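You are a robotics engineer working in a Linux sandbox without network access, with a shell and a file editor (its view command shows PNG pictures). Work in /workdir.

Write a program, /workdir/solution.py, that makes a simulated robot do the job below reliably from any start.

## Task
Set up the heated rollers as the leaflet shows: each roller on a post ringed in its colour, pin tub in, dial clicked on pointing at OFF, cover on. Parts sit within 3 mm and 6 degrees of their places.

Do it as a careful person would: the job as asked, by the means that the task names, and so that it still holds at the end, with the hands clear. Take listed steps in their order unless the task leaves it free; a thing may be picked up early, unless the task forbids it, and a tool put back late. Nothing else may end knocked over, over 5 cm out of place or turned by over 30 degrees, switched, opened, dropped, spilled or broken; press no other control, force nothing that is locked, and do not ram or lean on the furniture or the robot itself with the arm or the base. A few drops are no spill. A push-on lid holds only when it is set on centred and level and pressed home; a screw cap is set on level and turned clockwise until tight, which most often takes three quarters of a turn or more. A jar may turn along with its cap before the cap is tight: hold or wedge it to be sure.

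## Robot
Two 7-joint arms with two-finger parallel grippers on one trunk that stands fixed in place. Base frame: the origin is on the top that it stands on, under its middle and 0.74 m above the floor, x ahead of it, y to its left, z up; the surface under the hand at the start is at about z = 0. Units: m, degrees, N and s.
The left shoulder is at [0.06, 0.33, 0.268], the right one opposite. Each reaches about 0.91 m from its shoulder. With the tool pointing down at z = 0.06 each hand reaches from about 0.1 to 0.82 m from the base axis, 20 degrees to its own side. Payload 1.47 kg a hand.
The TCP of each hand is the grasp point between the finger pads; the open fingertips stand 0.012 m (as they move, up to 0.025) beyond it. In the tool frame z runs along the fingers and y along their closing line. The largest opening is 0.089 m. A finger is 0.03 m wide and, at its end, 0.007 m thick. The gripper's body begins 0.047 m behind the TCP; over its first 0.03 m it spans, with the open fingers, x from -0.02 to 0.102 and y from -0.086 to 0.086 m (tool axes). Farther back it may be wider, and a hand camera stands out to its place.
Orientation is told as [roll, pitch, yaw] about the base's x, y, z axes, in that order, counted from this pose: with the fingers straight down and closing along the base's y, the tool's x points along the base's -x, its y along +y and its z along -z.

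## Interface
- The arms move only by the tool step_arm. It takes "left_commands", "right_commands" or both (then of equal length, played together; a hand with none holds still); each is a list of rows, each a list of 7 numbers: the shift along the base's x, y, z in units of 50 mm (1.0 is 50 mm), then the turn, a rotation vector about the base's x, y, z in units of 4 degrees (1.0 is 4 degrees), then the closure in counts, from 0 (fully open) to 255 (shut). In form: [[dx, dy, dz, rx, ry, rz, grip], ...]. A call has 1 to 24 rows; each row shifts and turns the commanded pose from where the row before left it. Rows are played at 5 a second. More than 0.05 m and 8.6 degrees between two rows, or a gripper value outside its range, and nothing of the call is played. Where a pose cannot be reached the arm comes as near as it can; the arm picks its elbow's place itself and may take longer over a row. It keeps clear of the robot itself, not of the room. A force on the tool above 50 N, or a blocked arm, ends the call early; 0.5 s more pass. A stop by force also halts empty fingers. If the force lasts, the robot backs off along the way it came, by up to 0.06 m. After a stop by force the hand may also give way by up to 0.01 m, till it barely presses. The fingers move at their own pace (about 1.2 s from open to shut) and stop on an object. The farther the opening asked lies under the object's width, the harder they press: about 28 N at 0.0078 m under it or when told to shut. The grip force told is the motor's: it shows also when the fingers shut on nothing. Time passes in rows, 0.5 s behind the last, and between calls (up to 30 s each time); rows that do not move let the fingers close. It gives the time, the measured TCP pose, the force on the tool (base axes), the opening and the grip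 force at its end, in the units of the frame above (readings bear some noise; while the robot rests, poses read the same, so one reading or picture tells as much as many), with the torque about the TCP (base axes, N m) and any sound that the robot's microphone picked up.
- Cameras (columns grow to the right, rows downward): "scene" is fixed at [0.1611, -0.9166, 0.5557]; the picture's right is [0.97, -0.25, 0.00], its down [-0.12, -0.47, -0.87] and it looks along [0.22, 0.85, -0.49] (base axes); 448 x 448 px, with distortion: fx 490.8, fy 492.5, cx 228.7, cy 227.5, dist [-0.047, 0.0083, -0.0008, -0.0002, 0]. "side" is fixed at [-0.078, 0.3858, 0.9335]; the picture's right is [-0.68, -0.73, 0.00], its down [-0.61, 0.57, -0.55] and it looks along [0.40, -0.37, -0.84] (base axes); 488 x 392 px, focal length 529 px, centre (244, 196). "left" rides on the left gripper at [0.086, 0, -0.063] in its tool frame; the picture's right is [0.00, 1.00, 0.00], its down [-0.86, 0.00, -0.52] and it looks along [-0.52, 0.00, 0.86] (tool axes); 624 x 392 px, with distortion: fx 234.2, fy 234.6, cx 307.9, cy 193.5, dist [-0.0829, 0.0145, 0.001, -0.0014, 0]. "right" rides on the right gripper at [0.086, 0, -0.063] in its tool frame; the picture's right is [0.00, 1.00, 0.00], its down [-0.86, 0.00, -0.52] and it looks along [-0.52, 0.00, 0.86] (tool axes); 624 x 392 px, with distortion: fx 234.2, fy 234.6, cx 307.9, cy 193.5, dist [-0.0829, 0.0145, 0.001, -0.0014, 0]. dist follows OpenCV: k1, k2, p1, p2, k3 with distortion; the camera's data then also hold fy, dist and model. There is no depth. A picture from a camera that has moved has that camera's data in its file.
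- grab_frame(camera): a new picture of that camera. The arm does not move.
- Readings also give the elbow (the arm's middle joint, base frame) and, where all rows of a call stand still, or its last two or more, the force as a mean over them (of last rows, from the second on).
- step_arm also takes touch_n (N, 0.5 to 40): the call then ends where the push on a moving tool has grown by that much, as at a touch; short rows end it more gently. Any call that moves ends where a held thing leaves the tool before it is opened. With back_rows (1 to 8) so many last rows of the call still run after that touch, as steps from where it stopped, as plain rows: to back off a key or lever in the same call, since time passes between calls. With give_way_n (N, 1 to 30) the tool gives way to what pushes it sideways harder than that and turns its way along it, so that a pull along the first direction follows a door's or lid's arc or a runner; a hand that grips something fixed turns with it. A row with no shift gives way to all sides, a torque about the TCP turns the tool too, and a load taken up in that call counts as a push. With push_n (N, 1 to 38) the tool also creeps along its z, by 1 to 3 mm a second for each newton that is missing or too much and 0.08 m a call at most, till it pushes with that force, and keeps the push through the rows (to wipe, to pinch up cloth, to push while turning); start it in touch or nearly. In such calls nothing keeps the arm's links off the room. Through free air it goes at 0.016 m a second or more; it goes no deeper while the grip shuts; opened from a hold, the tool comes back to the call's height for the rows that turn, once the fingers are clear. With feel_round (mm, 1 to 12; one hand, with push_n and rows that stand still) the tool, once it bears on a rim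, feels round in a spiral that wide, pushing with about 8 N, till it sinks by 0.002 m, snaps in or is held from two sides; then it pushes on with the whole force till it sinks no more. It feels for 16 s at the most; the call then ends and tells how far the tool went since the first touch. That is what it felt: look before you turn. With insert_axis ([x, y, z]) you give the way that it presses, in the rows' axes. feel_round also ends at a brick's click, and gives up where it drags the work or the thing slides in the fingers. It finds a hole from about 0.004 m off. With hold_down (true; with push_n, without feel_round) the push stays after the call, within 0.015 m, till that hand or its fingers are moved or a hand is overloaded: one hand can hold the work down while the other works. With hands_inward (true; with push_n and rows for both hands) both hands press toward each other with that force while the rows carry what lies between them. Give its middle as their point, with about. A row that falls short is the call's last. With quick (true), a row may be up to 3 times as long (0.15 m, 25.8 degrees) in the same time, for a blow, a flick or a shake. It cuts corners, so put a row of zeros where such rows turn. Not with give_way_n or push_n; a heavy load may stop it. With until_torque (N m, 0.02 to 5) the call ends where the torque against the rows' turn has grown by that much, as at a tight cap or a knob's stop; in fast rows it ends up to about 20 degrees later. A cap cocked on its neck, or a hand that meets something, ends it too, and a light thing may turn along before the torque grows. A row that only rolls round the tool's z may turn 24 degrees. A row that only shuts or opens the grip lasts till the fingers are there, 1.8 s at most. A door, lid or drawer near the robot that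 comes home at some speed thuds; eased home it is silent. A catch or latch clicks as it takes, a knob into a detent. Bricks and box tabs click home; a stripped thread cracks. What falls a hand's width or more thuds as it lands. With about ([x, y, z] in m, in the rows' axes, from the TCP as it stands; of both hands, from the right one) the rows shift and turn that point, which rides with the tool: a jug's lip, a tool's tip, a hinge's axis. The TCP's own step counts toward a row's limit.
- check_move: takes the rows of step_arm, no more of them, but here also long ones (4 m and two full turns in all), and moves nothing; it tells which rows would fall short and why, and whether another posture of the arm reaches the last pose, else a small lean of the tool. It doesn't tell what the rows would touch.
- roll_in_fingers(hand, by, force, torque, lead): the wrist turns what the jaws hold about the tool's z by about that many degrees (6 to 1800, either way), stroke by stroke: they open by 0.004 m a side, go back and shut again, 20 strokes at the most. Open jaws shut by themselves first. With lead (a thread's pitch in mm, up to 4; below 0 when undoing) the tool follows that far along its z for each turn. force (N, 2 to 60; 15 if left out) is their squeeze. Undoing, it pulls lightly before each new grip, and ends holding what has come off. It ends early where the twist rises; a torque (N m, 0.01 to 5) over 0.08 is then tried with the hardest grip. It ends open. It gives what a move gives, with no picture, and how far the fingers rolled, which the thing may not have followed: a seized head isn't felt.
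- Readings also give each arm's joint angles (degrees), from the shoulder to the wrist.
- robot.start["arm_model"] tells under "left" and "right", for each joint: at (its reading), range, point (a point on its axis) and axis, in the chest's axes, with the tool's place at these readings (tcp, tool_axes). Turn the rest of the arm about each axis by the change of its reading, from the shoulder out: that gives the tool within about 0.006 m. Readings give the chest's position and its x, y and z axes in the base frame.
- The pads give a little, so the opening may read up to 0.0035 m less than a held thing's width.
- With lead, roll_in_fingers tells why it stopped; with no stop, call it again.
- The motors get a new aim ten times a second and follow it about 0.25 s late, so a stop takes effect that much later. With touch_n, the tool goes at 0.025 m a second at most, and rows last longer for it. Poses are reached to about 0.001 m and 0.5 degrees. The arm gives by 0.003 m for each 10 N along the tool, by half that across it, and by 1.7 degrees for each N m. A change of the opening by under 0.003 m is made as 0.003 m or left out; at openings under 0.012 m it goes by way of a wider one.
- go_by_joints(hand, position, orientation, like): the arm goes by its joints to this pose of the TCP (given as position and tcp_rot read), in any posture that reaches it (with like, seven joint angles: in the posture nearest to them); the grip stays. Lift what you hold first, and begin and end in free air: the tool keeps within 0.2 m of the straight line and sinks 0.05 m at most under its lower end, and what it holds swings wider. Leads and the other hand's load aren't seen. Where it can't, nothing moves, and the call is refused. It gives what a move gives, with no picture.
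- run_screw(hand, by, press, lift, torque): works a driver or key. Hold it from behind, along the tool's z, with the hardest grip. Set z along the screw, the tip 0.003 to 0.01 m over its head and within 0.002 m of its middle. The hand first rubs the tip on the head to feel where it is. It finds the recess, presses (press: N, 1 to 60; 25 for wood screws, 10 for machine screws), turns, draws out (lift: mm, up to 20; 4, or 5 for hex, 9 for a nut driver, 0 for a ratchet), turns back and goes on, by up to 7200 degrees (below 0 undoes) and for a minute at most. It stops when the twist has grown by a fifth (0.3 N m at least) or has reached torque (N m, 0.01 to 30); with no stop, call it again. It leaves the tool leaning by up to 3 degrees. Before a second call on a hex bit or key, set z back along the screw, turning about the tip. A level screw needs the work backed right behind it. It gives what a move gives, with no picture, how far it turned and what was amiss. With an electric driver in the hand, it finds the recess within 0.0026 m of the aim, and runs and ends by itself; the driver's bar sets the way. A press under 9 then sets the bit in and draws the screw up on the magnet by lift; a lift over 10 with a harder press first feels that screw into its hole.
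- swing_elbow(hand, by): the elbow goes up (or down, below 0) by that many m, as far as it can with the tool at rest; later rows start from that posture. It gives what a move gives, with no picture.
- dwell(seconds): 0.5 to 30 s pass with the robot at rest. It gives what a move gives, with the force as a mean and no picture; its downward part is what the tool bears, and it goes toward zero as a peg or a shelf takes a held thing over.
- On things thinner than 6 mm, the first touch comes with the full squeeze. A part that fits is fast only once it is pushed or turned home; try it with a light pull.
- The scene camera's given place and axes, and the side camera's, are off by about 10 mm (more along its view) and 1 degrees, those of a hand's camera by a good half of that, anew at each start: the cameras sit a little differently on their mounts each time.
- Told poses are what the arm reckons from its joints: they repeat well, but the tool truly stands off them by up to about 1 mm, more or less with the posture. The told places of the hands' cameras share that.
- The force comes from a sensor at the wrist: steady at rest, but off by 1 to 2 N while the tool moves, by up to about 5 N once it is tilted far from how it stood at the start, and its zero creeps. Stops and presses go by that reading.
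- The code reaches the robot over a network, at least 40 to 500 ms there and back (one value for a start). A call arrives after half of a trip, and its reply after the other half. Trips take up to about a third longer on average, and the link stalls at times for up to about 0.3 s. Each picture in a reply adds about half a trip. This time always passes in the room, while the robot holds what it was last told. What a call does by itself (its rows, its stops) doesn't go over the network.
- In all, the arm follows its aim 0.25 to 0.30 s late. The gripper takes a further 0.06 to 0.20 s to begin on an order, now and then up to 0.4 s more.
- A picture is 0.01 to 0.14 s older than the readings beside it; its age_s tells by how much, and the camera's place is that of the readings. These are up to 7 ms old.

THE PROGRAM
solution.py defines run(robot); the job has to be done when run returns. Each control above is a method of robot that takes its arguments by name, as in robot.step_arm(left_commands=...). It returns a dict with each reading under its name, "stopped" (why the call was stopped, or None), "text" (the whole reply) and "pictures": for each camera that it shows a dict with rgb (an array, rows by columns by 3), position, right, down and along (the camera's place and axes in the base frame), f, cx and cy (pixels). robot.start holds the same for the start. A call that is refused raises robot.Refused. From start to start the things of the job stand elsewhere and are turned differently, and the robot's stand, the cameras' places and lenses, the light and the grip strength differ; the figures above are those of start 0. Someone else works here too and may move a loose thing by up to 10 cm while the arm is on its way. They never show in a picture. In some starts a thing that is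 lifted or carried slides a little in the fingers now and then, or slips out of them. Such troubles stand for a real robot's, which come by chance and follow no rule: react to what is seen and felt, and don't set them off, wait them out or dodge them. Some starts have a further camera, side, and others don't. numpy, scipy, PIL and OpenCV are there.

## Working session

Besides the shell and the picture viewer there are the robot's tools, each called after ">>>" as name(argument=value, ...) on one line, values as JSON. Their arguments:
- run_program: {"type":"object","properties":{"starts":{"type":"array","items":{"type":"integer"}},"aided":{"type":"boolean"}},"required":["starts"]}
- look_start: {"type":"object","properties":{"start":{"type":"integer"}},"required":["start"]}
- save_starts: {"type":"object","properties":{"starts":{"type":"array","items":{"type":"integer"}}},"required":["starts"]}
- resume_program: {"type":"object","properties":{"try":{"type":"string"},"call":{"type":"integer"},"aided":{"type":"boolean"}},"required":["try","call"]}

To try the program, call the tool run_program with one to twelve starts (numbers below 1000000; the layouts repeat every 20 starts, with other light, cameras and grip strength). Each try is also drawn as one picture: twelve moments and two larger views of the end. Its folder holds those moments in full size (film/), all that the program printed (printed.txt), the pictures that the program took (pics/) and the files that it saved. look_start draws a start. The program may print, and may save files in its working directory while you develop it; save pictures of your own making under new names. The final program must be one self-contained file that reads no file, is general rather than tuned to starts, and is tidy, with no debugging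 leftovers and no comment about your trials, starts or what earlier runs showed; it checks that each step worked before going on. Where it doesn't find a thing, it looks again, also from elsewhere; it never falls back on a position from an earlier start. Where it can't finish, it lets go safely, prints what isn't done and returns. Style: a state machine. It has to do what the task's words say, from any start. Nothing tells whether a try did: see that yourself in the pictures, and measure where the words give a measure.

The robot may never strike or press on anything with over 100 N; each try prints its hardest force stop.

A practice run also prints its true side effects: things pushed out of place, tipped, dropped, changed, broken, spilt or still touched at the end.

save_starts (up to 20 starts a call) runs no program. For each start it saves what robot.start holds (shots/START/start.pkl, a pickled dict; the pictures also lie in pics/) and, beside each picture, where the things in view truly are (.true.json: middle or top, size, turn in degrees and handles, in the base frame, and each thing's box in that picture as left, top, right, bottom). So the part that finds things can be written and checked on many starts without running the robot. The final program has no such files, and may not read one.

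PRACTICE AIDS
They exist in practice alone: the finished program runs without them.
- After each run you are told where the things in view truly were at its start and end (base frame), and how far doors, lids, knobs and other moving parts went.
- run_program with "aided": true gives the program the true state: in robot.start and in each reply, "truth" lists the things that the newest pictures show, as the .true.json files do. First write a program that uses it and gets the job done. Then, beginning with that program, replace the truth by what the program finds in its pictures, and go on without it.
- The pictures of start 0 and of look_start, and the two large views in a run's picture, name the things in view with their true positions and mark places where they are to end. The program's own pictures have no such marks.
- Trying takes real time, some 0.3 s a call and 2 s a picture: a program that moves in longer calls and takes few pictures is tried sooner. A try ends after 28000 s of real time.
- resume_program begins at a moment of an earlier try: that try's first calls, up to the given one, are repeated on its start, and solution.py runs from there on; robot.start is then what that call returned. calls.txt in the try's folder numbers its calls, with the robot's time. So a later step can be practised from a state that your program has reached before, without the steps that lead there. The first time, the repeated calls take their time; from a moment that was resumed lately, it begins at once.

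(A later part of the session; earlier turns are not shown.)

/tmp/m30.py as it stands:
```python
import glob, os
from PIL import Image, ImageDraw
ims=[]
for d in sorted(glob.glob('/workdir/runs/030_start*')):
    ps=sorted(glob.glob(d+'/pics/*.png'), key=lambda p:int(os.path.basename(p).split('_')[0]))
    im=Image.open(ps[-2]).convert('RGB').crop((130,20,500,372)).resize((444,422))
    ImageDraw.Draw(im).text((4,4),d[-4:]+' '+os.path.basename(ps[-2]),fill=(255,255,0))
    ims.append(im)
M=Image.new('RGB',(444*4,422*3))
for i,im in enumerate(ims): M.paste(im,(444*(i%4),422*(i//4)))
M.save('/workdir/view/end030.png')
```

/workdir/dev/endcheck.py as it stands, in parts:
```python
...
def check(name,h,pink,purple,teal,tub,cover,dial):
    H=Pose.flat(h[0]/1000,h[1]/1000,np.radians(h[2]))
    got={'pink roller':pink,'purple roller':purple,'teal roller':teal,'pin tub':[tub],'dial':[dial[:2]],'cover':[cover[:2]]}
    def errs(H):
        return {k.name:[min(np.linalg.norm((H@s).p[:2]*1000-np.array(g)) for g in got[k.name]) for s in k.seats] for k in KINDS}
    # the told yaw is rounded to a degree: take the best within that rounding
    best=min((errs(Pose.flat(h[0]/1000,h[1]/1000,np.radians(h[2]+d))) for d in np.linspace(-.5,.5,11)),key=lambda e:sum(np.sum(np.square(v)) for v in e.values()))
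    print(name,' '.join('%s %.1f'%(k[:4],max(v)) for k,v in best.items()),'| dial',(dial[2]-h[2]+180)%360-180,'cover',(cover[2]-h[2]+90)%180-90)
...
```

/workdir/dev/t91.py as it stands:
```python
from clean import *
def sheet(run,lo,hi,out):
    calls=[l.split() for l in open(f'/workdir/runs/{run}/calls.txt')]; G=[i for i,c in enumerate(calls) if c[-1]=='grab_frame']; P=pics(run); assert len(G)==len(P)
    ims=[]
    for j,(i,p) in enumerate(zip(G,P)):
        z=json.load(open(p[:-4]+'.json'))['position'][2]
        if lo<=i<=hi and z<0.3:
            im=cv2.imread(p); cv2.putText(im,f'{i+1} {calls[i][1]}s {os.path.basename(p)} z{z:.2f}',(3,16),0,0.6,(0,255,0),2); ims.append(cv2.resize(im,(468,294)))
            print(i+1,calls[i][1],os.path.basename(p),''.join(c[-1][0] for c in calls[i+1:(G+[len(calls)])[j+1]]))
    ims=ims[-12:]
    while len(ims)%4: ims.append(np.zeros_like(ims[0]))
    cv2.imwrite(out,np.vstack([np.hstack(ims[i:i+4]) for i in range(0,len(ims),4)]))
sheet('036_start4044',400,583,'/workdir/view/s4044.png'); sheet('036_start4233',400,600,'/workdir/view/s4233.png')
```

>>> run_program(starts=[5000,5022,5045,5066,5089,5110,5136,5157,5164,5188,5213,5239])

```text
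start 5000: the program ran to its end; ended at 697 s after 486 calls; force stops 0; side effects: none; picture: runs/038_start5000/film.png
truly, at the start (base frame, m): roller heater middle [0.275, -0.077, 0.051], turned -144.0 degrees; pink hair roller middle [0.422, 0.35, 0.042], turned -90.0 degrees; pink hair roller middle [0.314, 0.216, 0.042], turned 170.0 degrees; pink hair roller middle [0.291, 0.361, 0.042], turned 159.0 degrees; purple hair roller middle [0.443, 0.276, 0.042], turned 28.0 degrees; purple hair roller middle [0.487, 0.172, 0.035], turned 5.0 degrees; purple hair roller middle [0.234, 0.287, 0.042], turned -10.0 degrees; purple hair roller middle [0.233, 0.161, 0.042], turned 18.0 degrees; teal hair roller middle [0.403, 0.189, 0.042], turned -146.0 degrees; teal hair roller middle [0.351, 0.324, 0.042], turned -173.0 degrees; teal hair roller middle [0.34, 0.152, 0.042], turned -90.0 degrees; teal hair roller middle [0.34, 0.284, 0.042], turned -90.0 degrees; pin tub middle [0.245, -0.331, 0.033], turned -90.0 degrees; roller cover middle [0.399, -0.401, 0.065], turned -90.0 degrees; heat dial middle [0.271, -0.436, 0.017], turned -88.0 degrees; roller set leaflet middle [0.601, 0.001, 0.133], turned -88.0 degrees
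truly, at the end (base frame, m): roller heater middle [0.275, -0.077, 0.051], turned -144.0 degrees; pink hair roller middle [0.399, -0.057, 0.084], turned -104.0 degrees; pink hair roller middle [0.285, -0.139, 0.084], turned 81.0 degrees; pink hair roller middle [0.342, -0.098, 0.084], turned 101.0 degrees; purple hair roller middle [0.376, -0.002, 0.084], turned 24.0 degrees; purple hair roller middle [0.24, -0.1, 0.084], turned 145.0 degrees; purple hair roller middle [0.285, -0.067, 0.084], turned -80.0 degrees; purple hair roller middle [0.33, -0.035, 0.084], turned 8.0 degrees; teal hair roller middle [0.253, -0.022, 0.084], turned 144.0 degrees; teal hair roller middle [0.344, 0.043, 0.084], turned 102.0 degrees; teal hair roller middle [0.207, -0.055, 0.084], turned -104.0 degrees; teal hair roller middle [0.298, 0.011, 0.084], turned -98.0 degrees; pin tub middle [0.204, -0.192, 0.067], turned -14.0 degrees; roller cover middle [0.309, -0.052, 0.099], turned 36.0 degrees; heat dial middle [0.145, -0.109, 0.051], turned -144.0 degrees; pink t-shirt middle [0.388, 0.531, 0.048], its own corners (two of the hem, then the upper outer ends) [[0.38, 0.625, 0.008], [0.407, 0.521, 0.006], [0.259, 0.611, 0.016], [0.448, 0.6, 0.005]], the middle of its top edge [0.356, 0.42, 0.008], 12% lying open
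The heated rollers are set up.

start 5022: the program ran to its end; ended at 1036 s after 631 calls; force stops 0; side effects: none; picture: runs/038_start5022/film.png
truly, at the start (base frame, m): roller heater middle [0.283, -0.063, 0.051], turned 167.0 degrees; pink hair roller middle [0.422, 0.35, 0.042], turned -90.0 degrees; pink hair roller middle [0.358, 0.191, 0.042], turned 14.0 degrees; pink hair roller middle [0.188, 0.397, 0.019], turned 72.0 degrees; purple hair roller middle [0.437, 0.283, 0.042], turned -135.0 degrees; purple hair roller middle [0.422, 0.152, 0.042], turned -90.0 degrees; purple hair roller middle [0.294, 0.329, 0.042], turned -150.0 degrees; purple hair roller middle [0.184, 0.145, 0.016], turned -89.0 degrees; teal hair roller middle [0.422, 0.218, 0.042], turned -90.0 degrees; teal hair roller middle [0.319, 0.388, 0.04], turned -92.0 degrees; teal hair roller middle [0.371, 0.138, 0.042], turned 26.0 degrees; teal hair roller middle [0.325, 0.262, 0.042], turned -50.0 degrees; pin tub middle [0.233, -0.279, 0.033], turned -97.0 degrees; roller cover middle [0.392, -0.394, 0.065], turned -91.0 degrees; heat dial middle [0.258, -0.42, 0.017], turned 53.0 degrees; roller set leaflet middle [0.62, -0.117, 0.133], turned -90.0 degrees
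truly, at the end (base frame, m): roller heater middle [0.283, -0.063, 0.051], turned 167.0 degrees; pink hair roller middle [0.311, -0.127, 0.084], turned 149.0 degrees; pink hair roller middle [0.379, -0.143, 0.084], turned -57.0 degrees; pink hair roller middle [0.243, -0.112, 0.084], turned -53.0 degrees; purple hair roller middle [0.406, -0.089, 0.084], turned 139.0 degrees; purple hair roller middle [0.297, -0.065, 0.084], turned -98.0 degrees; purple hair roller middle [0.352, -0.077, 0.084], turned 162.0 degrees; purple hair roller middle [0.242, -0.052, 0.084], turned -70.0 degrees; teal hair roller middle [0.419, -0.035, 0.084], turned -142.0 degrees; teal hair roller middle [0.255, 0.003, 0.084], turned 61.0 degrees; teal hair roller middle [0.364, -0.022, 0.084], turned 2.0 degrees; teal hair roller middle [0.31, -0.01, 0.084], turned -130.0 degrees; pin tub middle [0.151, -0.085, 0.067], turned -76.0 degrees; roller cover middle [0.325, -0.073, 0.099], turned -13.0 degrees; heat dial middle [0.173, 0.014, 0.051], turned 168.0 degrees; pink t-shirt middle [0.388, 0.532, 0.048], its own corners (two of the hem, then the upper outer ends) [[0.38, 0.626, 0.008], [0.408, 0.521, 0.006], [0.259, 0.611, 0.016], [0.448, 0.601, 0.005]], the middle of its top edge [0.357, 0.421, 0.008], 12% lying open
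inspect: something does not sit right on the heater
The heated rollers are set up.

start 5045: the program ran to its end; ended at 1125 s after 611 calls; force stops 0; side effects: none; picture: runs/038_start5045/film.png
truly, at the start (base frame, m): roller heater middle [0.282, -0.145, 0.051], turned -7.0 degrees; pink hair roller middle [0.422, 0.3, 0.042], turned -90.0 degrees; pink hair roller middle [0.374, 0.164, 0.042], turned -94.0 degrees; pink hair roller middle [0.191, 0.33, 0.019], turned 69.0 degrees; purple hair roller middle [0.491, 0.232, 0.016], turned -90.0 degrees; purple hair roller middle [0.492, 0.116, 0.016], turned -89.0 degrees; purple hair roller middle [0.246, 0.247, 0.042], turned 17.0 degrees; purple hair roller middle [0.136, 0.15, 0.034], turned -85.0 degrees; teal hair roller middle [0.422, 0.168, 0.042], turned -90.0 degrees; teal hair roller middle [0.306, 0.273, 0.042], turned -18.0 degrees; teal hair roller middle [0.314, 0.09, 0.042], turned -156.0 degrees; teal hair roller middle [0.314, 0.222, 0.042], turned 87.0 degrees; pin tub middle [0.245, -0.381, 0.033], turned -90.0 degrees; roller cover middle [0.399, -0.451, 0.065], turned -90.0 degrees; heat dial middle [0.211, -0.551, 0.015], turned 90.0 degrees; roller board middle [0.34, 0.201, 0.004], turned -90.0 degrees
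truly, at the end (base frame, m): roller heater middle [0.282, -0.145, 0.051], turned -7.0 degrees; pink hair roller middle [0.248, -0.084, 0.084], turned -100.0 degrees; pink hair roller middle [0.179, -0.075, 0.084], turned 179.0 degrees; pink hair roller middle [0.317, -0.093, 0.084], turned 25.0 degrees; purple hair roller middle [0.269, -0.146, 0.084], turned 64.0 degrees; purple hair roller middle [0.324, -0.153, 0.084], turned 134.0 degrees; purple hair roller middle [0.212, -0.138, 0.084], turned -26.0 degrees; purple hair roller middle [0.158, -0.131, 0.084], turned -32.0 degrees; teal hair roller middle [0.206, -0.194, 0.084], turned -173.0 degrees; teal hair roller middle [0.261, -0.201, 0.084], turned -10.0 degrees; teal hair roller middle [0.317, -0.208, 0.084], turned 140.0 degrees; teal hair roller middle [0.15, -0.186, 0.084], turned -77.0 degrees; pin tub middle [0.412, -0.109, 0.067], turned -32.0 degrees; roller cover middle [0.242, -0.139, 0.099], turned -7.0 degrees; heat dial middle [0.399, -0.211, 0.051], turned -7.0 degrees; pink t-shirt middle [0.388, 0.481, 0.048], its own corners (two of the hem, then the upper outer ends) [[0.379, 0.575, 0.008], [0.407, 0.471, 0.006], [0.259, 0.562, 0.016], [0.447, 0.55, 0.005]], the middle of its top edge [0.355, 0.371, 0.008], 12% lying open
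approach: the pin tub is not to be seen where it was
The heated rollers are set up.

start 5066: the program ran to its end; ended at 701 s after 492 calls; force stops 0; side effects: none; picture: runs/038_start5066/film.png
truly, at the start (base frame, m): roller heater middle [0.326, -0.076, 0.051], turned 79.0 degrees; pink hair roller middle [0.422, 0.35, 0.042], turned -90.0 degrees; pink hair roller middle [0.34, 0.218, 0.042], turned -90.0 degrees; pink hair roller middle [0.282, 0.353, 0.042], turned 67.0 degrees; purple hair roller middle [0.422, 0.284, 0.042], turned -90.0 degrees; purple hair roller middle [0.437, 0.157, 0.042], turned -145.0 degrees; purple hair roller middle [0.275, 0.298, 0.042], turned 2.0 degrees; purple hair roller middle [0.276, 0.191, 0.042], turned -83.0 degrees; teal hair roller middle [0.448, 0.221, 0.042], turned 94.0 degrees; teal hair roller middle [0.374, 0.386, 0.041], turned 177.0 degrees; teal hair roller middle [0.34, 0.152, 0.042], turned -90.0 degrees; teal hair roller middle [0.364, 0.313, 0.042], turned -102.0 degrees; pin tub middle [0.245, -0.331, 0.033], turned -90.0 degrees; roller cover middle [0.399, -0.401, 0.065], turned -90.0 degrees; heat dial middle [0.231, -0.485, 0.017], turned -98.0 degrees; roller board middle [0.34, 0.251, 0.004], turned -90.0 degrees
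truly, at the end (base frame, m): roller heater middle [0.326, -0.076, 0.051], turned 79.0 degrees; pink hair roller middle [0.263, -0.107, 0.084], turned -168.0 degrees; pink hair roller middle [0.277, -0.038, 0.084], turned -103.0 degrees; pink hair roller middle [0.25, -0.175, 0.084], turned -4.0 degrees; purple hair roller middle [0.336, -0.035, 0.084], turned -154.0 degrees; purple hair roller middle [0.304, -0.2, 0.084], turned -158.0 degrees; purple hair roller middle [0.315, -0.145, 0.084], turned -72.0 degrees; purple hair roller middle [0.325, -0.09, 0.084], turned -89.0 degrees; teal hair roller middle [0.358, -0.21, 0.084], turned 72.0 degrees; teal hair roller middle [0.391, -0.045, 0.084], turned -121.0 degrees; teal hair roller middle [0.38, -0.1, 0.084], turned -148.0 degrees; teal hair roller middle [0.37, -0.156, 0.084], turned -101.0 degrees; pin tub middle [0.298, 0.055, 0.067], turned -21.0 degrees; roller cover middle [0.317, -0.118, 0.099], turned -101.0 degrees; heat dial middle [0.399, 0.036, 0.051], turned 79.0 degrees; pink t-shirt middle [0.388, 0.531, 0.048], its own corners (two of the hem, then the upper outer ends) [[0.379, 0.625, 0.008], [0.407, 0.521, 0.006], [0.259, 0.612, 0.016], [0.447, 0.6, 0.005]], the middle of its top edge [0.355, 0.421, 0.008], 12% lying open
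The heated rollers are set up.

start 5089: the program ran to its end; ended at 760 s after 514 calls; force stops 0; side effects: none; picture: runs/038_start5089/film.png
truly, at the start (base frame, m): roller heater middle [0.297, -0.096, 0.051], turned -165.0 degrees; pink hair roller middle [0.404, 0.357, 0.042], turned 6.0 degrees; pink hair roller middle [0.343, 0.212, 0.042], turned -92.0 degrees; pink hair roller middle [0.266, 0.347, 0.042], turned -92.0 degrees; purple hair roller middle [0.39, 0.269, 0.042], turned -13.0 degrees; purple hair roller middle [0.409, 0.122, 0.042], turned -57.0 degrees; purple hair roller middle [0.264, 0.281, 0.042], turned -92.0 degrees; purple hair roller middle [0.168, 0.2, 0.034], turned -18.0 degrees; teal hair roller middle [0.417, 0.195, 0.042], turned -120.0 degrees; teal hair roller middle [0.354, 0.365, 0.042], turned -74.0 degrees; teal hair roller middle [0.311, 0.086, 0.012], turned -178.0 degrees; teal hair roller middle [0.346, 0.278, 0.042], turned -92.0 degrees; pin tub middle [0.245, -0.331, 0.033], turned -90.0 degrees; roller cover middle [0.399, -0.401, 0.065], turned -90.0 degrees; heat dial middle [0.236, -0.479, 0.017], turned 47.0 degrees; roller set leaflet middle [0.61, -0.075, 0.133], turned -90.0 degrees
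truly, at the end (base frame, m): roller heater middle [0.297, -0.096, 0.051], turned -165.0 degrees; pink hair roller middle [0.352, -0.14, 0.084], turned 0.0 degrees; pink hair roller middle [0.283, -0.157, 0.084], turned -169.0 degrees; pink hair roller middle [0.419, -0.122, 0.084], turned -144.0 degrees; purple hair roller middle [0.256, -0.104, 0.084], turned -23.0 degrees; purple hair roller middle [0.418, -0.062, 0.084], turned -46.0 degrees; purple hair roller middle [0.31, -0.091, 0.084], turned -164.0 degrees; purple hair roller middle [0.364, -0.076, 0.084], turned 2.0 degrees; teal hair roller middle [0.296, -0.037, 0.084], turned 170.0 degrees; teal hair roller middle [0.35, -0.022, 0.084], turned -90.0 degrees; teal hair roller middle [0.242, -0.05, 0.084], turned -111.0 degrees; teal hair roller middle [0.404, -0.008, 0.084], turned -102.0 degrees; pin tub middle [0.191, -0.178, 0.067], turned -17.0 degrees; roller cover middle [0.338, -0.084, 0.099], turned 15.0 degrees; heat dial middle [0.164, -0.079, 0.051], turned -167.0 degrees; pink t-shirt middle [0.388, 0.531, 0.048], its own corners (two of the hem, then the upper outer ends) [[0.38, 0.625, 0.008], [0.407, 0.521, 0.006], [0.259, 0.611, 0.016], [0.448, 0.6, 0.005]], the middle of its top edge [0.356, 0.42, 0.008], 12% lying open
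The heated rollers are set up.

start 5110: the program ran to its end; ended at 899 s after 610 calls; force stops 0; side effects: none; picture: runs/038_start5110/film.png
truly, at the start (base frame, m): roller heater middle [0.29, -0.125, 0.051], turned -90.0 degrees; pink hair roller middle [0.443, 0.313, 0.019], turned 98.0 degrees; pink hair roller middle [0.29, 0.168, 0.042], turned -90.0 degrees; pink hair roller middle [0.237, 0.318, 0.042], turned -66.0 degrees; purple hair roller middle [0.372, 0.234, 0.042], turned -90.0 degrees; purple hair roller middle [0.34, 0.103, 0.042], turned 0.0 degrees; purple hair roller middle [0.256, 0.222, 0.042], turned 166.0 degrees; purple hair roller middle [0.134, 0.086, 0.016], turned 92.0 degrees; teal hair roller middle [0.366, 0.155, 0.042], turned -16.0 degrees; teal hair roller middle [0.29, 0.3, 0.042], turned -90.0 degrees; teal hair roller middle [0.283, 0.059, 0.038], turned -41.0 degrees; teal hair roller middle [0.31, 0.23, 0.042], turned -24.0 degrees; pin tub middle [0.194, -0.365, 0.033], turned -3.0 degrees; roller cover middle [0.349, -0.451, 0.065], turned -90.0 degrees; heat dial middle [0.212, -0.493, 0.017], turned -57.0 degrees; roller set leaflet middle [0.552, -0.076, 0.133], turned -93.0 degrees
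truly, at the end (base frame, m): roller heater middle [0.29, -0.125, 0.051], turned -90.0 degrees; pink hair roller middle [0.347, -0.153, 0.084], turned 147.0 degrees; pink hair roller middle [0.346, -0.083, 0.084], turned -76.0 degrees; pink hair roller middle [0.346, -0.014, 0.084], turned 0.0 degrees; purple hair roller middle [0.288, -0.055, 0.084], turned -129.0 degrees; purple hair roller middle [0.288, -0.111, 0.084], turned -12.0 degrees; purple hair roller middle [0.289, 0.001, 0.084], turned 158.0 degrees; purple hair roller middle [0.288, -0.168, 0.084], turned 17.0 degrees; teal hair roller middle [0.232, -0.111, 0.084], turned -73.0 degrees; teal hair roller middle [0.232, -0.055, 0.084], turned -147.0 degrees; teal hair roller middle [0.232, -0.168, 0.084], turned -164.0 degrees; teal hair roller middle [0.232, 0.001, 0.084], turned -35.0 degrees; pin tub middle [0.342, -0.249, 0.067], turned 62.0 degrees; roller cover middle [0.29, -0.084, 0.099], turned -90.0 degrees; heat dial middle [0.24, -0.249, 0.051], turned -89.0 degrees; pink t-shirt middle [0.338, 0.481, 0.048], its own corners (two of the hem, then the upper outer ends) [[0.33, 0.575, 0.008], [0.357, 0.471, 0.006], [0.209, 0.561, 0.016], [0.398, 0.55, 0.005]], the middle of its top edge [0.306, 0.37, 0.008], 12% lying open
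carry: the right hand did not arrive (stopped in row 5 (right hand): the held thing left the tool; the commanded pose is now the measured one)
The heated rollers are set up.

start 5136: the program ran to its end; ended at 851 s after 602 calls; force stops 0; side effects: none; picture: runs/038_start5136/film.png
truly, at the start (base frame, m): roller heater middle [0.296, 0.022, 0.051], turned -83.0 degrees; pink hair roller middle [0.339, 0.456, 0.042], turned 99.0 degrees; pink hair roller middle [0.29, 0.318, 0.042], turned -90.0 degrees; pink hair roller middle [0.208, 0.45, 0.042], turned -90.0 degrees; purple hair roller middle [0.389, 0.375, 0.042], turned 97.0 degrees; purple hair roller middle [0.372, 0.252, 0.042], turned -90.0 degrees; purple hair roller middle [0.208, 0.384, 0.042], turned -90.0 degrees; purple hair roller middle [0.048, 0.244, 0.034], turned 50.0 degrees; teal hair roller middle [0.372, 0.318, 0.042], turned -90.0 degrees; teal hair roller middle [0.264, 0.449, 0.042], turned 55.0 degrees; teal hair roller middle [0.309, 0.233, 0.042], turned 149.0 degrees; teal hair roller middle [0.275, 0.399, 0.042], turned 16.0 degrees; pin tub middle [0.195, -0.231, 0.033], turned -90.0 degrees; roller cover middle [0.349, -0.301, 0.065], turned -90.0 degrees; heat dial middle [0.172, -0.404, 0.017], turned 149.0 degrees; pink t-shirt middle [0.338, 0.631, 0.048], its own corners (two of the hem, then the upper outer ends) [[0.329, 0.725, 0.008], [0.357, 0.621, 0.006], [0.209, 0.712, 0.016], [0.397, 0.7, 0.005]], the middle of its top edge [0.305, 0.521, 0.008], 12% lying open
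truly, at the end (base frame, m): roller heater middle [0.296, 0.022, 0.051], turned -83.0 degrees; pink hair roller middle [0.347, 0.07, 0.084], turned -17.0 degrees; pink hair roller middle [0.354, 0.001, 0.084], turned -141.0 degrees; pink hair roller middle [0.338, 0.14, 0.084], turned -155.0 degrees; purple hair roller middle [0.278, 0.147, 0.084], turned 85.0 degrees; purple hair roller middle [0.286, 0.091, 0.084], turned -101.0 degrees; purple hair roller middle [0.292, 0.036, 0.084], turned -90.0 degrees; purple hair roller middle [0.299, -0.02, 0.084], turned 57.0 degrees; teal hair roller middle [0.243, -0.027, 0.084], turned -110.0 degrees; teal hair roller middle [0.223, 0.14, 0.084], turned -24.0 degrees; teal hair roller middle [0.23, 0.085, 0.084], turned 143.0 degrees; teal hair roller middle [0.236, 0.029, 0.084], turned -57.0 degrees; pin tub middle [0.363, -0.094, 0.067], turned -104.0 degrees; roller cover middle [0.291, 0.063, 0.099], turned -83.0 degrees; heat dial middle [0.261, -0.107, 0.051], turned -83.0 degrees; pink t-shirt middle [0.338, 0.631, 0.048], its own corners (two of the hem, then the upper outer ends) [[0.329, 0.725, 0.008], [0.357, 0.621, 0.006], [0.209, 0.712, 0.016], [0.397, 0.7, 0.005]], the middle of its top edge [0.305, 0.521, 0.008], 12% lying open
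grasp: the fingers met something on their way to the dial
The heated rollers are set up.

start 5157: the program ran to its end; ended at 876 s after 495 calls; force stops 0; side effects: none; picture: runs/038_start5157/film.png
truly, at the start (base frame, m): roller heater middle [0.285, 0.018, 0.051], turned -96.0 degrees; pink hair roller middle [0.422, 0.45, 0.042], turned -90.0 degrees; pink hair roller middle [0.315, 0.316, 0.042], turned 2.0 degrees; pink hair roller middle [0.258, 0.45, 0.042], turned -90.0 degrees; purple hair roller middle [0.422, 0.384, 0.042], turned -90.0 degrees; purple hair roller middle [0.402, 0.229, 0.042], turned 85.0 degrees; purple hair roller middle [0.258, 0.384, 0.042], turned -90.0 degrees; purple hair roller middle [0.227, 0.298, 0.042], turned 34.0 degrees; teal hair roller middle [0.444, 0.322, 0.042], turned -61.0 degrees; teal hair roller middle [0.366, 0.438, 0.042], turned 129.0 degrees; teal hair roller middle [0.34, 0.252, 0.042], turned -90.0 degrees; teal hair roller middle [0.311, 0.388, 0.042], turned -60.0 degrees; pin tub middle [0.245, -0.231, 0.033], turned -90.0 degrees; roller cover middle [0.399, -0.301, 0.065], turned -90.0 degrees; heat dial middle [0.248, -0.382, 0.017], turned 153.0 degrees; roller set leaflet middle [0.589, 0.068, 0.133], turned -87.0 degrees
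truly, at the end (base frame, m): roller heater middle [0.285, 0.018, 0.051], turned -96.0 degrees; pink hair roller middle [0.346, 0.053, 0.084], turned 176.0 degrees; pink hair roller middle [0.338, -0.016, 0.084], turned 1.0 degrees; pink hair roller middle [0.353, 0.123, 0.084], turned -138.0 degrees; purple hair roller middle [0.291, 0.088, 0.084], turned -125.0 degrees; purple hair roller middle [0.297, 0.143, 0.084], turned 92.0 degrees; purple hair roller middle [0.278, -0.024, 0.084], turned 179.0 degrees; purple hair roller middle [0.285, 0.032, 0.084], turned -9.0 degrees; teal hair roller middle [0.229, 0.038, 0.084], turned -133.0 degrees; teal hair roller middle [0.241, 0.149, 0.084], turned 91.0 degrees; teal hair roller middle [0.223, -0.018, 0.084], turned -127.0 degrees; teal hair roller middle [0.235, 0.094, 0.084], turned -105.0 degrees; pin tub middle [0.323, -0.111, 0.067], turned -67.0 degrees; roller cover middle [0.29, 0.059, 0.099], turned -96.0 degrees; heat dial middle [0.222, -0.1, 0.051], turned -97.0 degrees; pink t-shirt middle [0.388, 0.631, 0.048], its own corners (two of the hem, then the upper outer ends) [[0.38, 0.725, 0.008], [0.407, 0.621, 0.006], [0.259, 0.711, 0.016], [0.448, 0.7, 0.005]], the middle of its top edge [0.356, 0.52, 0.008], 12% lying open
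The heated rollers are set up.

start 5164: the program ran to its end; ended at 880 s after 582 calls; force stops 0; side effects: none; picture: runs/038_start5164/film.png
truly, at the start (base frame, m): roller heater middle [0.275, -0.138, 0.051], turned 0.0 degrees; pink hair roller middle [0.499, 0.291, 0.019], turned 88.0 degrees; pink hair roller middle [0.322, 0.182, 0.042], turned -37.0 degrees; pink hair roller middle [0.189, 0.281, 0.019], turned -84.0 degrees; purple hair roller middle [0.392, 0.241, 0.042], turned 44.0 degrees; purple hair roller middle [0.422, 0.102, 0.042], turned -90.0 degrees; purple hair roller middle [0.258, 0.234, 0.042], turned -90.0 degrees; purple hair roller middle [0.167, 0.09, 0.034], turned -83.0 degrees; teal hair roller middle [0.399, 0.178, 0.042], turned -113.0 degrees; teal hair roller middle [0.324, 0.301, 0.042], turned -130.0 degrees; teal hair roller middle [0.356, 0.083, 0.042], turned 123.0 degrees; teal hair roller middle [0.31, 0.252, 0.042], turned 100.0 degrees; pin tub middle [0.244, -0.396, 0.033], turned -172.0 degrees; roller cover middle [0.399, -0.451, 0.065], turned -90.0 degrees; heat dial middle [0.236, -0.555, 0.017], turned 116.0 degrees; roller board middle [0.34, 0.201, 0.004], turned -90.0 degrees
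truly, at the end (base frame, m): roller heater middle [0.274, -0.138, 0.051], turned 0.0 degrees; pink hair roller middle [0.233, -0.082, 0.084], turned -163.0 degrees; pink hair roller middle [0.163, -0.082, 0.084], turned -39.0 degrees; pink hair roller middle [0.303, -0.083, 0.084], turned -60.0 degrees; purple hair roller middle [0.26, -0.14, 0.084], turned -57.0 degrees; purple hair roller middle [0.316, -0.141, 0.084], turned -91.0 degrees; purple hair roller middle [0.148, -0.139, 0.084], turned -91.0 degrees; purple hair roller middle [0.204, -0.14, 0.084], turned -49.0 degrees; teal hair roller middle [0.204, -0.196, 0.084], turned 51.0 degrees; teal hair roller middle [0.26, -0.196, 0.084], turned 130.0 degrees; teal hair roller middle [0.148, -0.195, 0.084], turned 138.0 degrees; teal hair roller middle [0.317, -0.196, 0.084], turned 132.0 degrees; pin tub middle [0.398, -0.087, 0.067], turned -113.0 degrees; roller cover middle [0.234, -0.138, 0.099], turned 0.0 degrees; heat dial middle [0.398, -0.189, 0.051], turned 0.0 degrees; pink t-shirt middle [0.388, 0.481, 0.048], its own corners (two of the hem, then the upper outer ends) [[0.38, 0.575, 0.008], [0.407, 0.471, 0.006], [0.259, 0.561, 0.016], [0.448, 0.55, 0.005]], the middle of its top edge [0.356, 0.37, 0.008], 12% lying open
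carry: the right arm was stopped on its way (stopped (right hand): the held thing left the tool; the commanded pose is now the measured one)
The heated rollers are set up.

start 5188: the program ran to its end; ended at 908 s after 576 calls; force stops 0; side effects: none; picture: runs/038_start5188/film.png
truly, at the start (base frame, m): roller heater middle [0.338, -0.185, 0.051], turned -88.0 degrees; pink hair roller middle [0.403, 0.257, 0.042], turned 5.0 degrees; pink hair roller middle [0.358, 0.102, 0.042], turned 1.0 degrees; pink hair roller middle [0.283, 0.251, 0.042], turned 75.0 degrees; purple hair roller middle [0.496, 0.199, 0.016], turned -100.0 degrees; purple hair roller middle [0.424, 0.085, 0.042], turned -128.0 degrees; purple hair roller middle [0.191, 0.197, 0.016], turned 90.0 degrees; purple hair roller middle [0.2, 0.089, 0.034], turned -175.0 degrees; teal hair roller middle [0.438, 0.135, 0.042], turned 5.0 degrees; teal hair roller middle [0.34, 0.25, 0.042], turned -90.0 degrees; teal hair roller middle [0.354, 0.053, 0.042], turned 144.0 degrees; teal hair roller middle [0.356, 0.173, 0.042], turned -36.0 degrees; pin tub middle [0.24, -0.476, 0.033], turned -78.0 degrees; roller cover middle [0.399, -0.501, 0.065], turned -90.0 degrees; heat dial middle [0.241, -0.557, 0.017], turned 18.0 degrees; roller set leaflet middle [0.61, -0.175, 0.133], turned -90.0 degrees
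truly, at the end (base frame, m): roller heater middle [0.338, -0.185, 0.051], turned -88.0 degrees; pink hair roller middle [0.39, -0.071, 0.084], turned -9.0 degrees; pink hair roller middle [0.392, -0.141, 0.084], turned -61.0 degrees; pink hair roller middle [0.394, -0.211, 0.084], turned 129.0 degrees; purple hair roller middle [0.337, -0.228, 0.084], turned -128.0 degrees; purple hair roller middle [0.333, -0.115, 0.084], turned -158.0 degrees; purple hair roller middle [0.336, -0.172, 0.084], turned 89.0 degrees; purple hair roller middle [0.331, -0.059, 0.084], turned -140.0 degrees; teal hair roller middle [0.277, -0.117, 0.084], turned -62.0 degrees; teal hair roller middle [0.275, -0.061, 0.084], turned -176.0 degrees; teal hair roller middle [0.282, -0.229, 0.084], turned 118.0 degrees; teal hair roller middle [0.279, -0.173, 0.084], turned -38.0 degrees; pin tub middle [0.395, -0.306, 0.067], turned -32.0 degrees; roller cover middle [0.336, -0.144, 0.099], turned -88.0 degrees; heat dial middle [0.293, -0.311, 0.051], turned -89.0 degrees; pink t-shirt middle [0.387, 0.431, 0.048], its own corners (two of the hem, then the upper outer ends) [[0.379, 0.526, 0.008], [0.406, 0.421, 0.006], [0.258, 0.512, 0.016], [0.447, 0.5, 0.005]], the middle of its top edge [0.355, 0.321, 0.008], 12% lying open
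approach: the pink roller is not to be seen where it was
The heated rollers are set up.

start 5213: the program ran to its end; ended at 1159 s after 638 calls; force stops 0; side effects: none; picture: runs/038_start5213/film.png
truly, at the start (base frame, m): roller heater middle [0.282, -0.067, 0.051], turned 3.0 degrees; pink hair roller middle [0.392, 0.363, 0.042], turned 148.0 degrees; pink hair roller middle [0.34, 0.218, 0.042], turned -90.0 degrees; pink hair roller middle [0.238, 0.365, 0.042], turned -143.0 degrees; purple hair roller middle [0.407, 0.282, 0.042], turned 95.0 degrees; purple hair roller middle [0.451, 0.161, 0.042], turned 108.0 degrees; purple hair roller middle [0.258, 0.284, 0.042], turned -90.0 degrees; purple hair roller middle [0.151, 0.143, 0.034], turned -30.0 degrees; teal hair roller middle [0.498, 0.227, 0.012], turned 93.0 degrees; teal hair roller middle [0.315, 0.369, 0.042], turned -122.0 degrees; teal hair roller middle [0.375, 0.169, 0.042], turned -91.0 degrees; teal hair roller middle [0.317, 0.288, 0.042], turned -91.0 degrees; pin tub middle [0.236, -0.363, 0.033], turned 171.0 degrees; roller cover middle [0.399, -0.401, 0.065], turned -90.0 degrees; heat dial middle [0.272, -0.456, 0.017], turned -8.0 degrees; roller set leaflet middle [0.613, -0.084, 0.133], turned -91.0 degrees
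truly, at the end (base frame, m): roller heater middle [0.282, -0.067, 0.051], turned 3.0 degrees; pink hair roller middle [0.167, -0.017, 0.084], turned 38.0 degrees; pink hair roller middle [0.307, -0.009, 0.084], turned -86.0 degrees; pink hair roller middle [0.237, -0.013, 0.084], turned 169.0 degrees; purple hair roller middle [0.268, -0.07, 0.084], turned 38.0 degrees; purple hair roller middle [0.324, -0.067, 0.084], turned 108.0 degrees; purple hair roller middle [0.157, -0.076, 0.084], turned -17.0 degrees; purple hair roller middle [0.211, -0.073, 0.084], turned -65.0 degrees; teal hair roller middle [0.327, -0.123, 0.084], turned 144.0 degrees; teal hair roller middle [0.159, -0.132, 0.084], turned -53.0 degrees; teal hair roller middle [0.271, -0.126, 0.084], turned -165.0 degrees; teal hair roller middle [0.215, -0.129, 0.084], turned 168.0 degrees; pin tub middle [0.403, -0.008, 0.067], turned -98.0 degrees; roller cover middle [0.241, -0.069, 0.099], turned 3.0 degrees; heat dial middle [0.408, -0.11, 0.051], turned 2.0 degrees; pink t-shirt middle [0.388, 0.531, 0.048], its own corners (two of the hem, then the upper outer ends) [[0.379, 0.625, 0.008], [0.407, 0.521, 0.006], [0.259, 0.612, 0.016], [0.447, 0.6, 0.005]], the middle of its top edge [0.355, 0.421, 0.008], 12% lying open
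approach: the pink roller is not to be seen where it was
carry: there is no way to carry the dial
The heated rollers are set up.

start 5239: the program ran to its end; ended at 816 s after 502 calls; force stops 0; side effects: none; picture: runs/038_start5239/film.png
truly, at the start (base frame, m): roller heater middle [0.386, 0.026, 0.051], turned 92.0 degrees; pink hair roller middle [0.422, 0.45, 0.042], turned -90.0 degrees; pink hair roller middle [0.331, 0.311, 0.042], turned 53.0 degrees; pink hair roller middle [0.287, 0.456, 0.042], turned 1.0 degrees; purple hair roller middle [0.402, 0.339, 0.042], turned -19.0 degrees; purple hair roller middle [0.448, 0.263, 0.042], turned 112.0 degrees; purple hair roller middle [0.258, 0.384, 0.042], turned -90.0 degrees; purple hair roller middle [0.243, 0.27, 0.042], turned 47.0 degrees; teal hair roller middle [0.497, 0.319, 0.012], turned -84.0 degrees; teal hair roller middle [0.34, 0.45, 0.042], turned -90.0 degrees; teal hair roller middle [0.316, 0.24, 0.042], turned -170.0 degrees; teal hair roller middle [0.324, 0.407, 0.042], turned -30.0 degrees; pin tub middle [0.223, -0.178, 0.033], turned 149.0 degrees; roller cover middle [0.399, -0.301, 0.065], turned -90.0 degrees; heat dial middle [0.247, -0.343, 0.017], turned -43.0 degrees; pink t-shirt middle [0.388, 0.631, 0.048], its own corners (two of the hem, then the upper outer ends) [[0.38, 0.725, 0.008], [0.407, 0.621, 0.006], [0.259, 0.711, 0.016], [0.448, 0.7, 0.005]], the middle of its top edge [0.356, 0.52, 0.008], 12% lying open
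truly, at the end (base frame, m): roller heater middle [0.386, 0.026, 0.051], turned 92.0 degrees; pink hair roller middle [0.332, -0.018, 0.084], turned -122.0 degrees; pink hair roller middle [0.329, 0.051, 0.084], turned 40.0 degrees; pink hair roller middle [0.335, -0.088, 0.084], turned -8.0 degrees; purple hair roller middle [0.386, 0.068, 0.084], turned -22.0 degrees; purple hair roller middle [0.388, 0.012, 0.084], turned 115.0 degrees; purple hair roller middle [0.394, -0.1, 0.084], turned -146.0 degrees; purple hair roller middle [0.391, -0.044, 0.084], turned 66.0 degrees; teal hair roller middle [0.442, 0.07, 0.084], turned 168.0 degrees; teal hair roller middle [0.449, -0.097, 0.084], turned -95.0 degrees; teal hair roller middle [0.445, 0.014, 0.084], turned 125.0 degrees; teal hair roller middle [0.447, -0.041, 0.084], turned -35.0 degrees; pin tub middle [0.33, 0.147, 0.067], turned 151.0 degrees; roller cover middle [0.388, -0.017, 0.099], turned -88.0 degrees; heat dial middle [0.431, 0.152, 0.051], turned 93.0 degrees; pink t-shirt middle [0.388, 0.631, 0.048], its own corners (two of the hem, then the upper outer ends) [[0.38, 0.725, 0.008], [0.407, 0.621, 0.006], [0.259, 0.711, 0.016], [0.448, 0.7, 0.005]], the middle of its top edge [0.356, 0.52, 0.008], 12% lying open
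The heated rollers are set up.
```

```bash
cd /workdir/dev; cmp ../solution.py final_038.py && cmp ../solution.py ../runs/038_start5000/solution.py && echo "solution.py is the tested file"; cat > end038.py <<'E'
from endcheck import check
check(5000,(275,-77,-144),[(399,-57),(285,-139),(342,-98)],[(376,-2),(240,-100),(285,-67),(330,-35)],[(253,-22),(344,43),(207,-55),(298,11)],(204,-192),(309,-52,36),(145,-109,-144))
check(5022,(283,-63,167),[(311,-127),(379,-143),(243,-112)],[(406,-89),(297,-65),(352,-77),(242,-52)],[(419,-35),(255,3),(364,-22),(310,-10)],(151,-85),(325,-73,-13),(173,14,168))
check(5045,(282,-145,-7),[(248,-84),(179,-75),(317,-93)],[(269,-146),(324,-153),(212,-138),(158,-131)],[(206,-194),(261,-201),(317,-208),(150,-186)],(412,-109),(242,-139,-7),(399,-211,-7))
check(5066,(326,-76,79),[(263,-107),(277,-38),(250,-175)],[(336,-35),(304,-200),(315,-145),(325,-90)],[(358,-210),(391,-45),(380,-100),(370,-156)],(298,55),(317,-118,-101),(399,36,79))
check(5089,(297,-96,-165),[(352,-140),(283,-157),(419,-122)],[(256,-104),(418,-62),(310,-91),(364,-76)],[(296,-37),(350,-22),(242,-50),(404,-8)],(191,-178),(338,-84,15),(164,-79,-167))
check(5110,(290,-125,-90),[(347,-153),(346,-83),(346,-14)],[(288,-55),(288,-111),(289,1),(288,-168)],[(232,-111),(232,-55),(232,-168),(232,1)],(342,-249),(290,-84,-90),(240,-249,-89))
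check(5136,(296,22,-83),[(347,70),(354,1),(338,140)],[(278,147),(286,91),(292,36),(299,-20)],[(243,-27),(223,140),(230,85),(236,29)],(363,-94),(291,63,-83),(261,-107,-83))
check(5157,(285,18,-96),[(346,53),(338,-16),(353,123)],[(291,88),(297,143),(278,-24),(285,32)],[(229,38),(241,149),(223,-18),(235,94)],(323,-111),(290,59,-96),(222,-100,-97))
check(5164,(274,-138,0),[(233,-82),(163,-82),(303,-83)],[(260,-140),(316,-141),(148,-139),(204,-140)],[(204,-196),(260,-196),(148,-195),(317,-196)],(398,-87),(234,-138,0),(398,-189,0))
check(5188,(338,-185,-88),[(390,-71),(392,-141),(394,-211)],[(337,-228),(333,-115),(336,-172),(331,-59)],[(277,-117),(275,-61),(282,-229),(279,-173)],(395,-306),(336,-144,-88),(293,-311,-89))
check(5213,(282,-67,3),[(167,-17),(307,-9),(237,-13)],[(268,-70),(324,-67),(157,-76),(211,-73)],[(327,-123),(159,-132),(271,-126),(215,-129)],(403,-8),(241,-69,3),(408,-110,2))
check(5239,(386,26,92),[(332,-18),(329,51),(335,-88)],[(386,68),(388,12),(394,-100),(391,-44)],[(442,70),(449,-97),(445,14),(447,-41)],(330,147),(388,-17,-88),(431,152,93))
E
python end038.py; sed 's/030_/038_/; s/end030/end038/' /tmp/m30.py > /tmp/m38.py; python /tmp/m38.py
sed -i '$d' t91.py; echo "sheet('038_start5136',380,540,'/workdir/view/s5136.png')" >> t91.py; python t91.py
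```

```text
solution.py is the tested file
5000 pink 0.6 purp 1.3 teal 1.0 pin  1.8 dial 1.3 cove 0.6 | dial 0 cover 0
5022 pink 0.9 purp 1.1 teal 0.9 pin  0.9 dial 1.6 cove 0.7 | dial 1 cover 0
5045 pink 1.4 purp 1.9 teal 1.5 pin  1.4 dial 1.6 cove 2.2 | dial 0 cover 0
5066 pink 0.9 purp 0.7 teal 1.6 pin  0.4 dial 0.9 cove 1.0 | dial 0 cover 0
5089 pink 1.6 purp 0.9 teal 0.8 pin  0.5 dial 1.3 cove 1.2 | dial -2 cover 0
5110 pink 1.5 purp 1.5 teal 1.5 pin  1.0 dial 1.0 cove 1.5 | dial 1 cover 0
5136 pink 1.2 purp 0.9 teal 0.9 pin  0.5 dial 0.9 cove 1.2 | dial 0 cover 0
5157 pink 1.3 purp 1.1 teal 1.1 pin  1.1 dial 1.2 cove 1.3 | dial -1 cover 0
5164 pink 1.5 purp 0.9 teal 1.8 pin  0.8 dial 1.3 cove 2.5 | dial 0 cover 0
5188 pink 1.3 purp 1.6 teal 0.5 pin  0.2 dial 1.1 cove 1.5 | dial -1 cover 0
5213 pink 0.8 purp 1.2 teal 0.5 pin  1.1 dial 0.5 cove 1.5 | dial -1 cover 0
5239 pink 0.8 purp 0.8 teal 1.0 pin  1.1 dial 1.0 cove 0.6 | dial 1 cover 0
382 532.2 421_left.png sssssgcss
392 546.0 432_left.png ss
395 548.2 435_left.png ssssssss
404 561.0 444_left.png gsgcss
411 577.0 452_right.png sssssgcss
421 589.8 462_right.png ss
424 592.6 465_right.png ssssssss
433 603.2 475_right.png gsggcss
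441 620.1 483_right.png sssssssggggs
500 716.1 545_right.png sssssgggggggcss
516 740.5 566_right.png ss
519 743.2 569_right.png sssssss
527 752.8 577_right.png sssssssss
537 767.5 587_right.png ggggs
```

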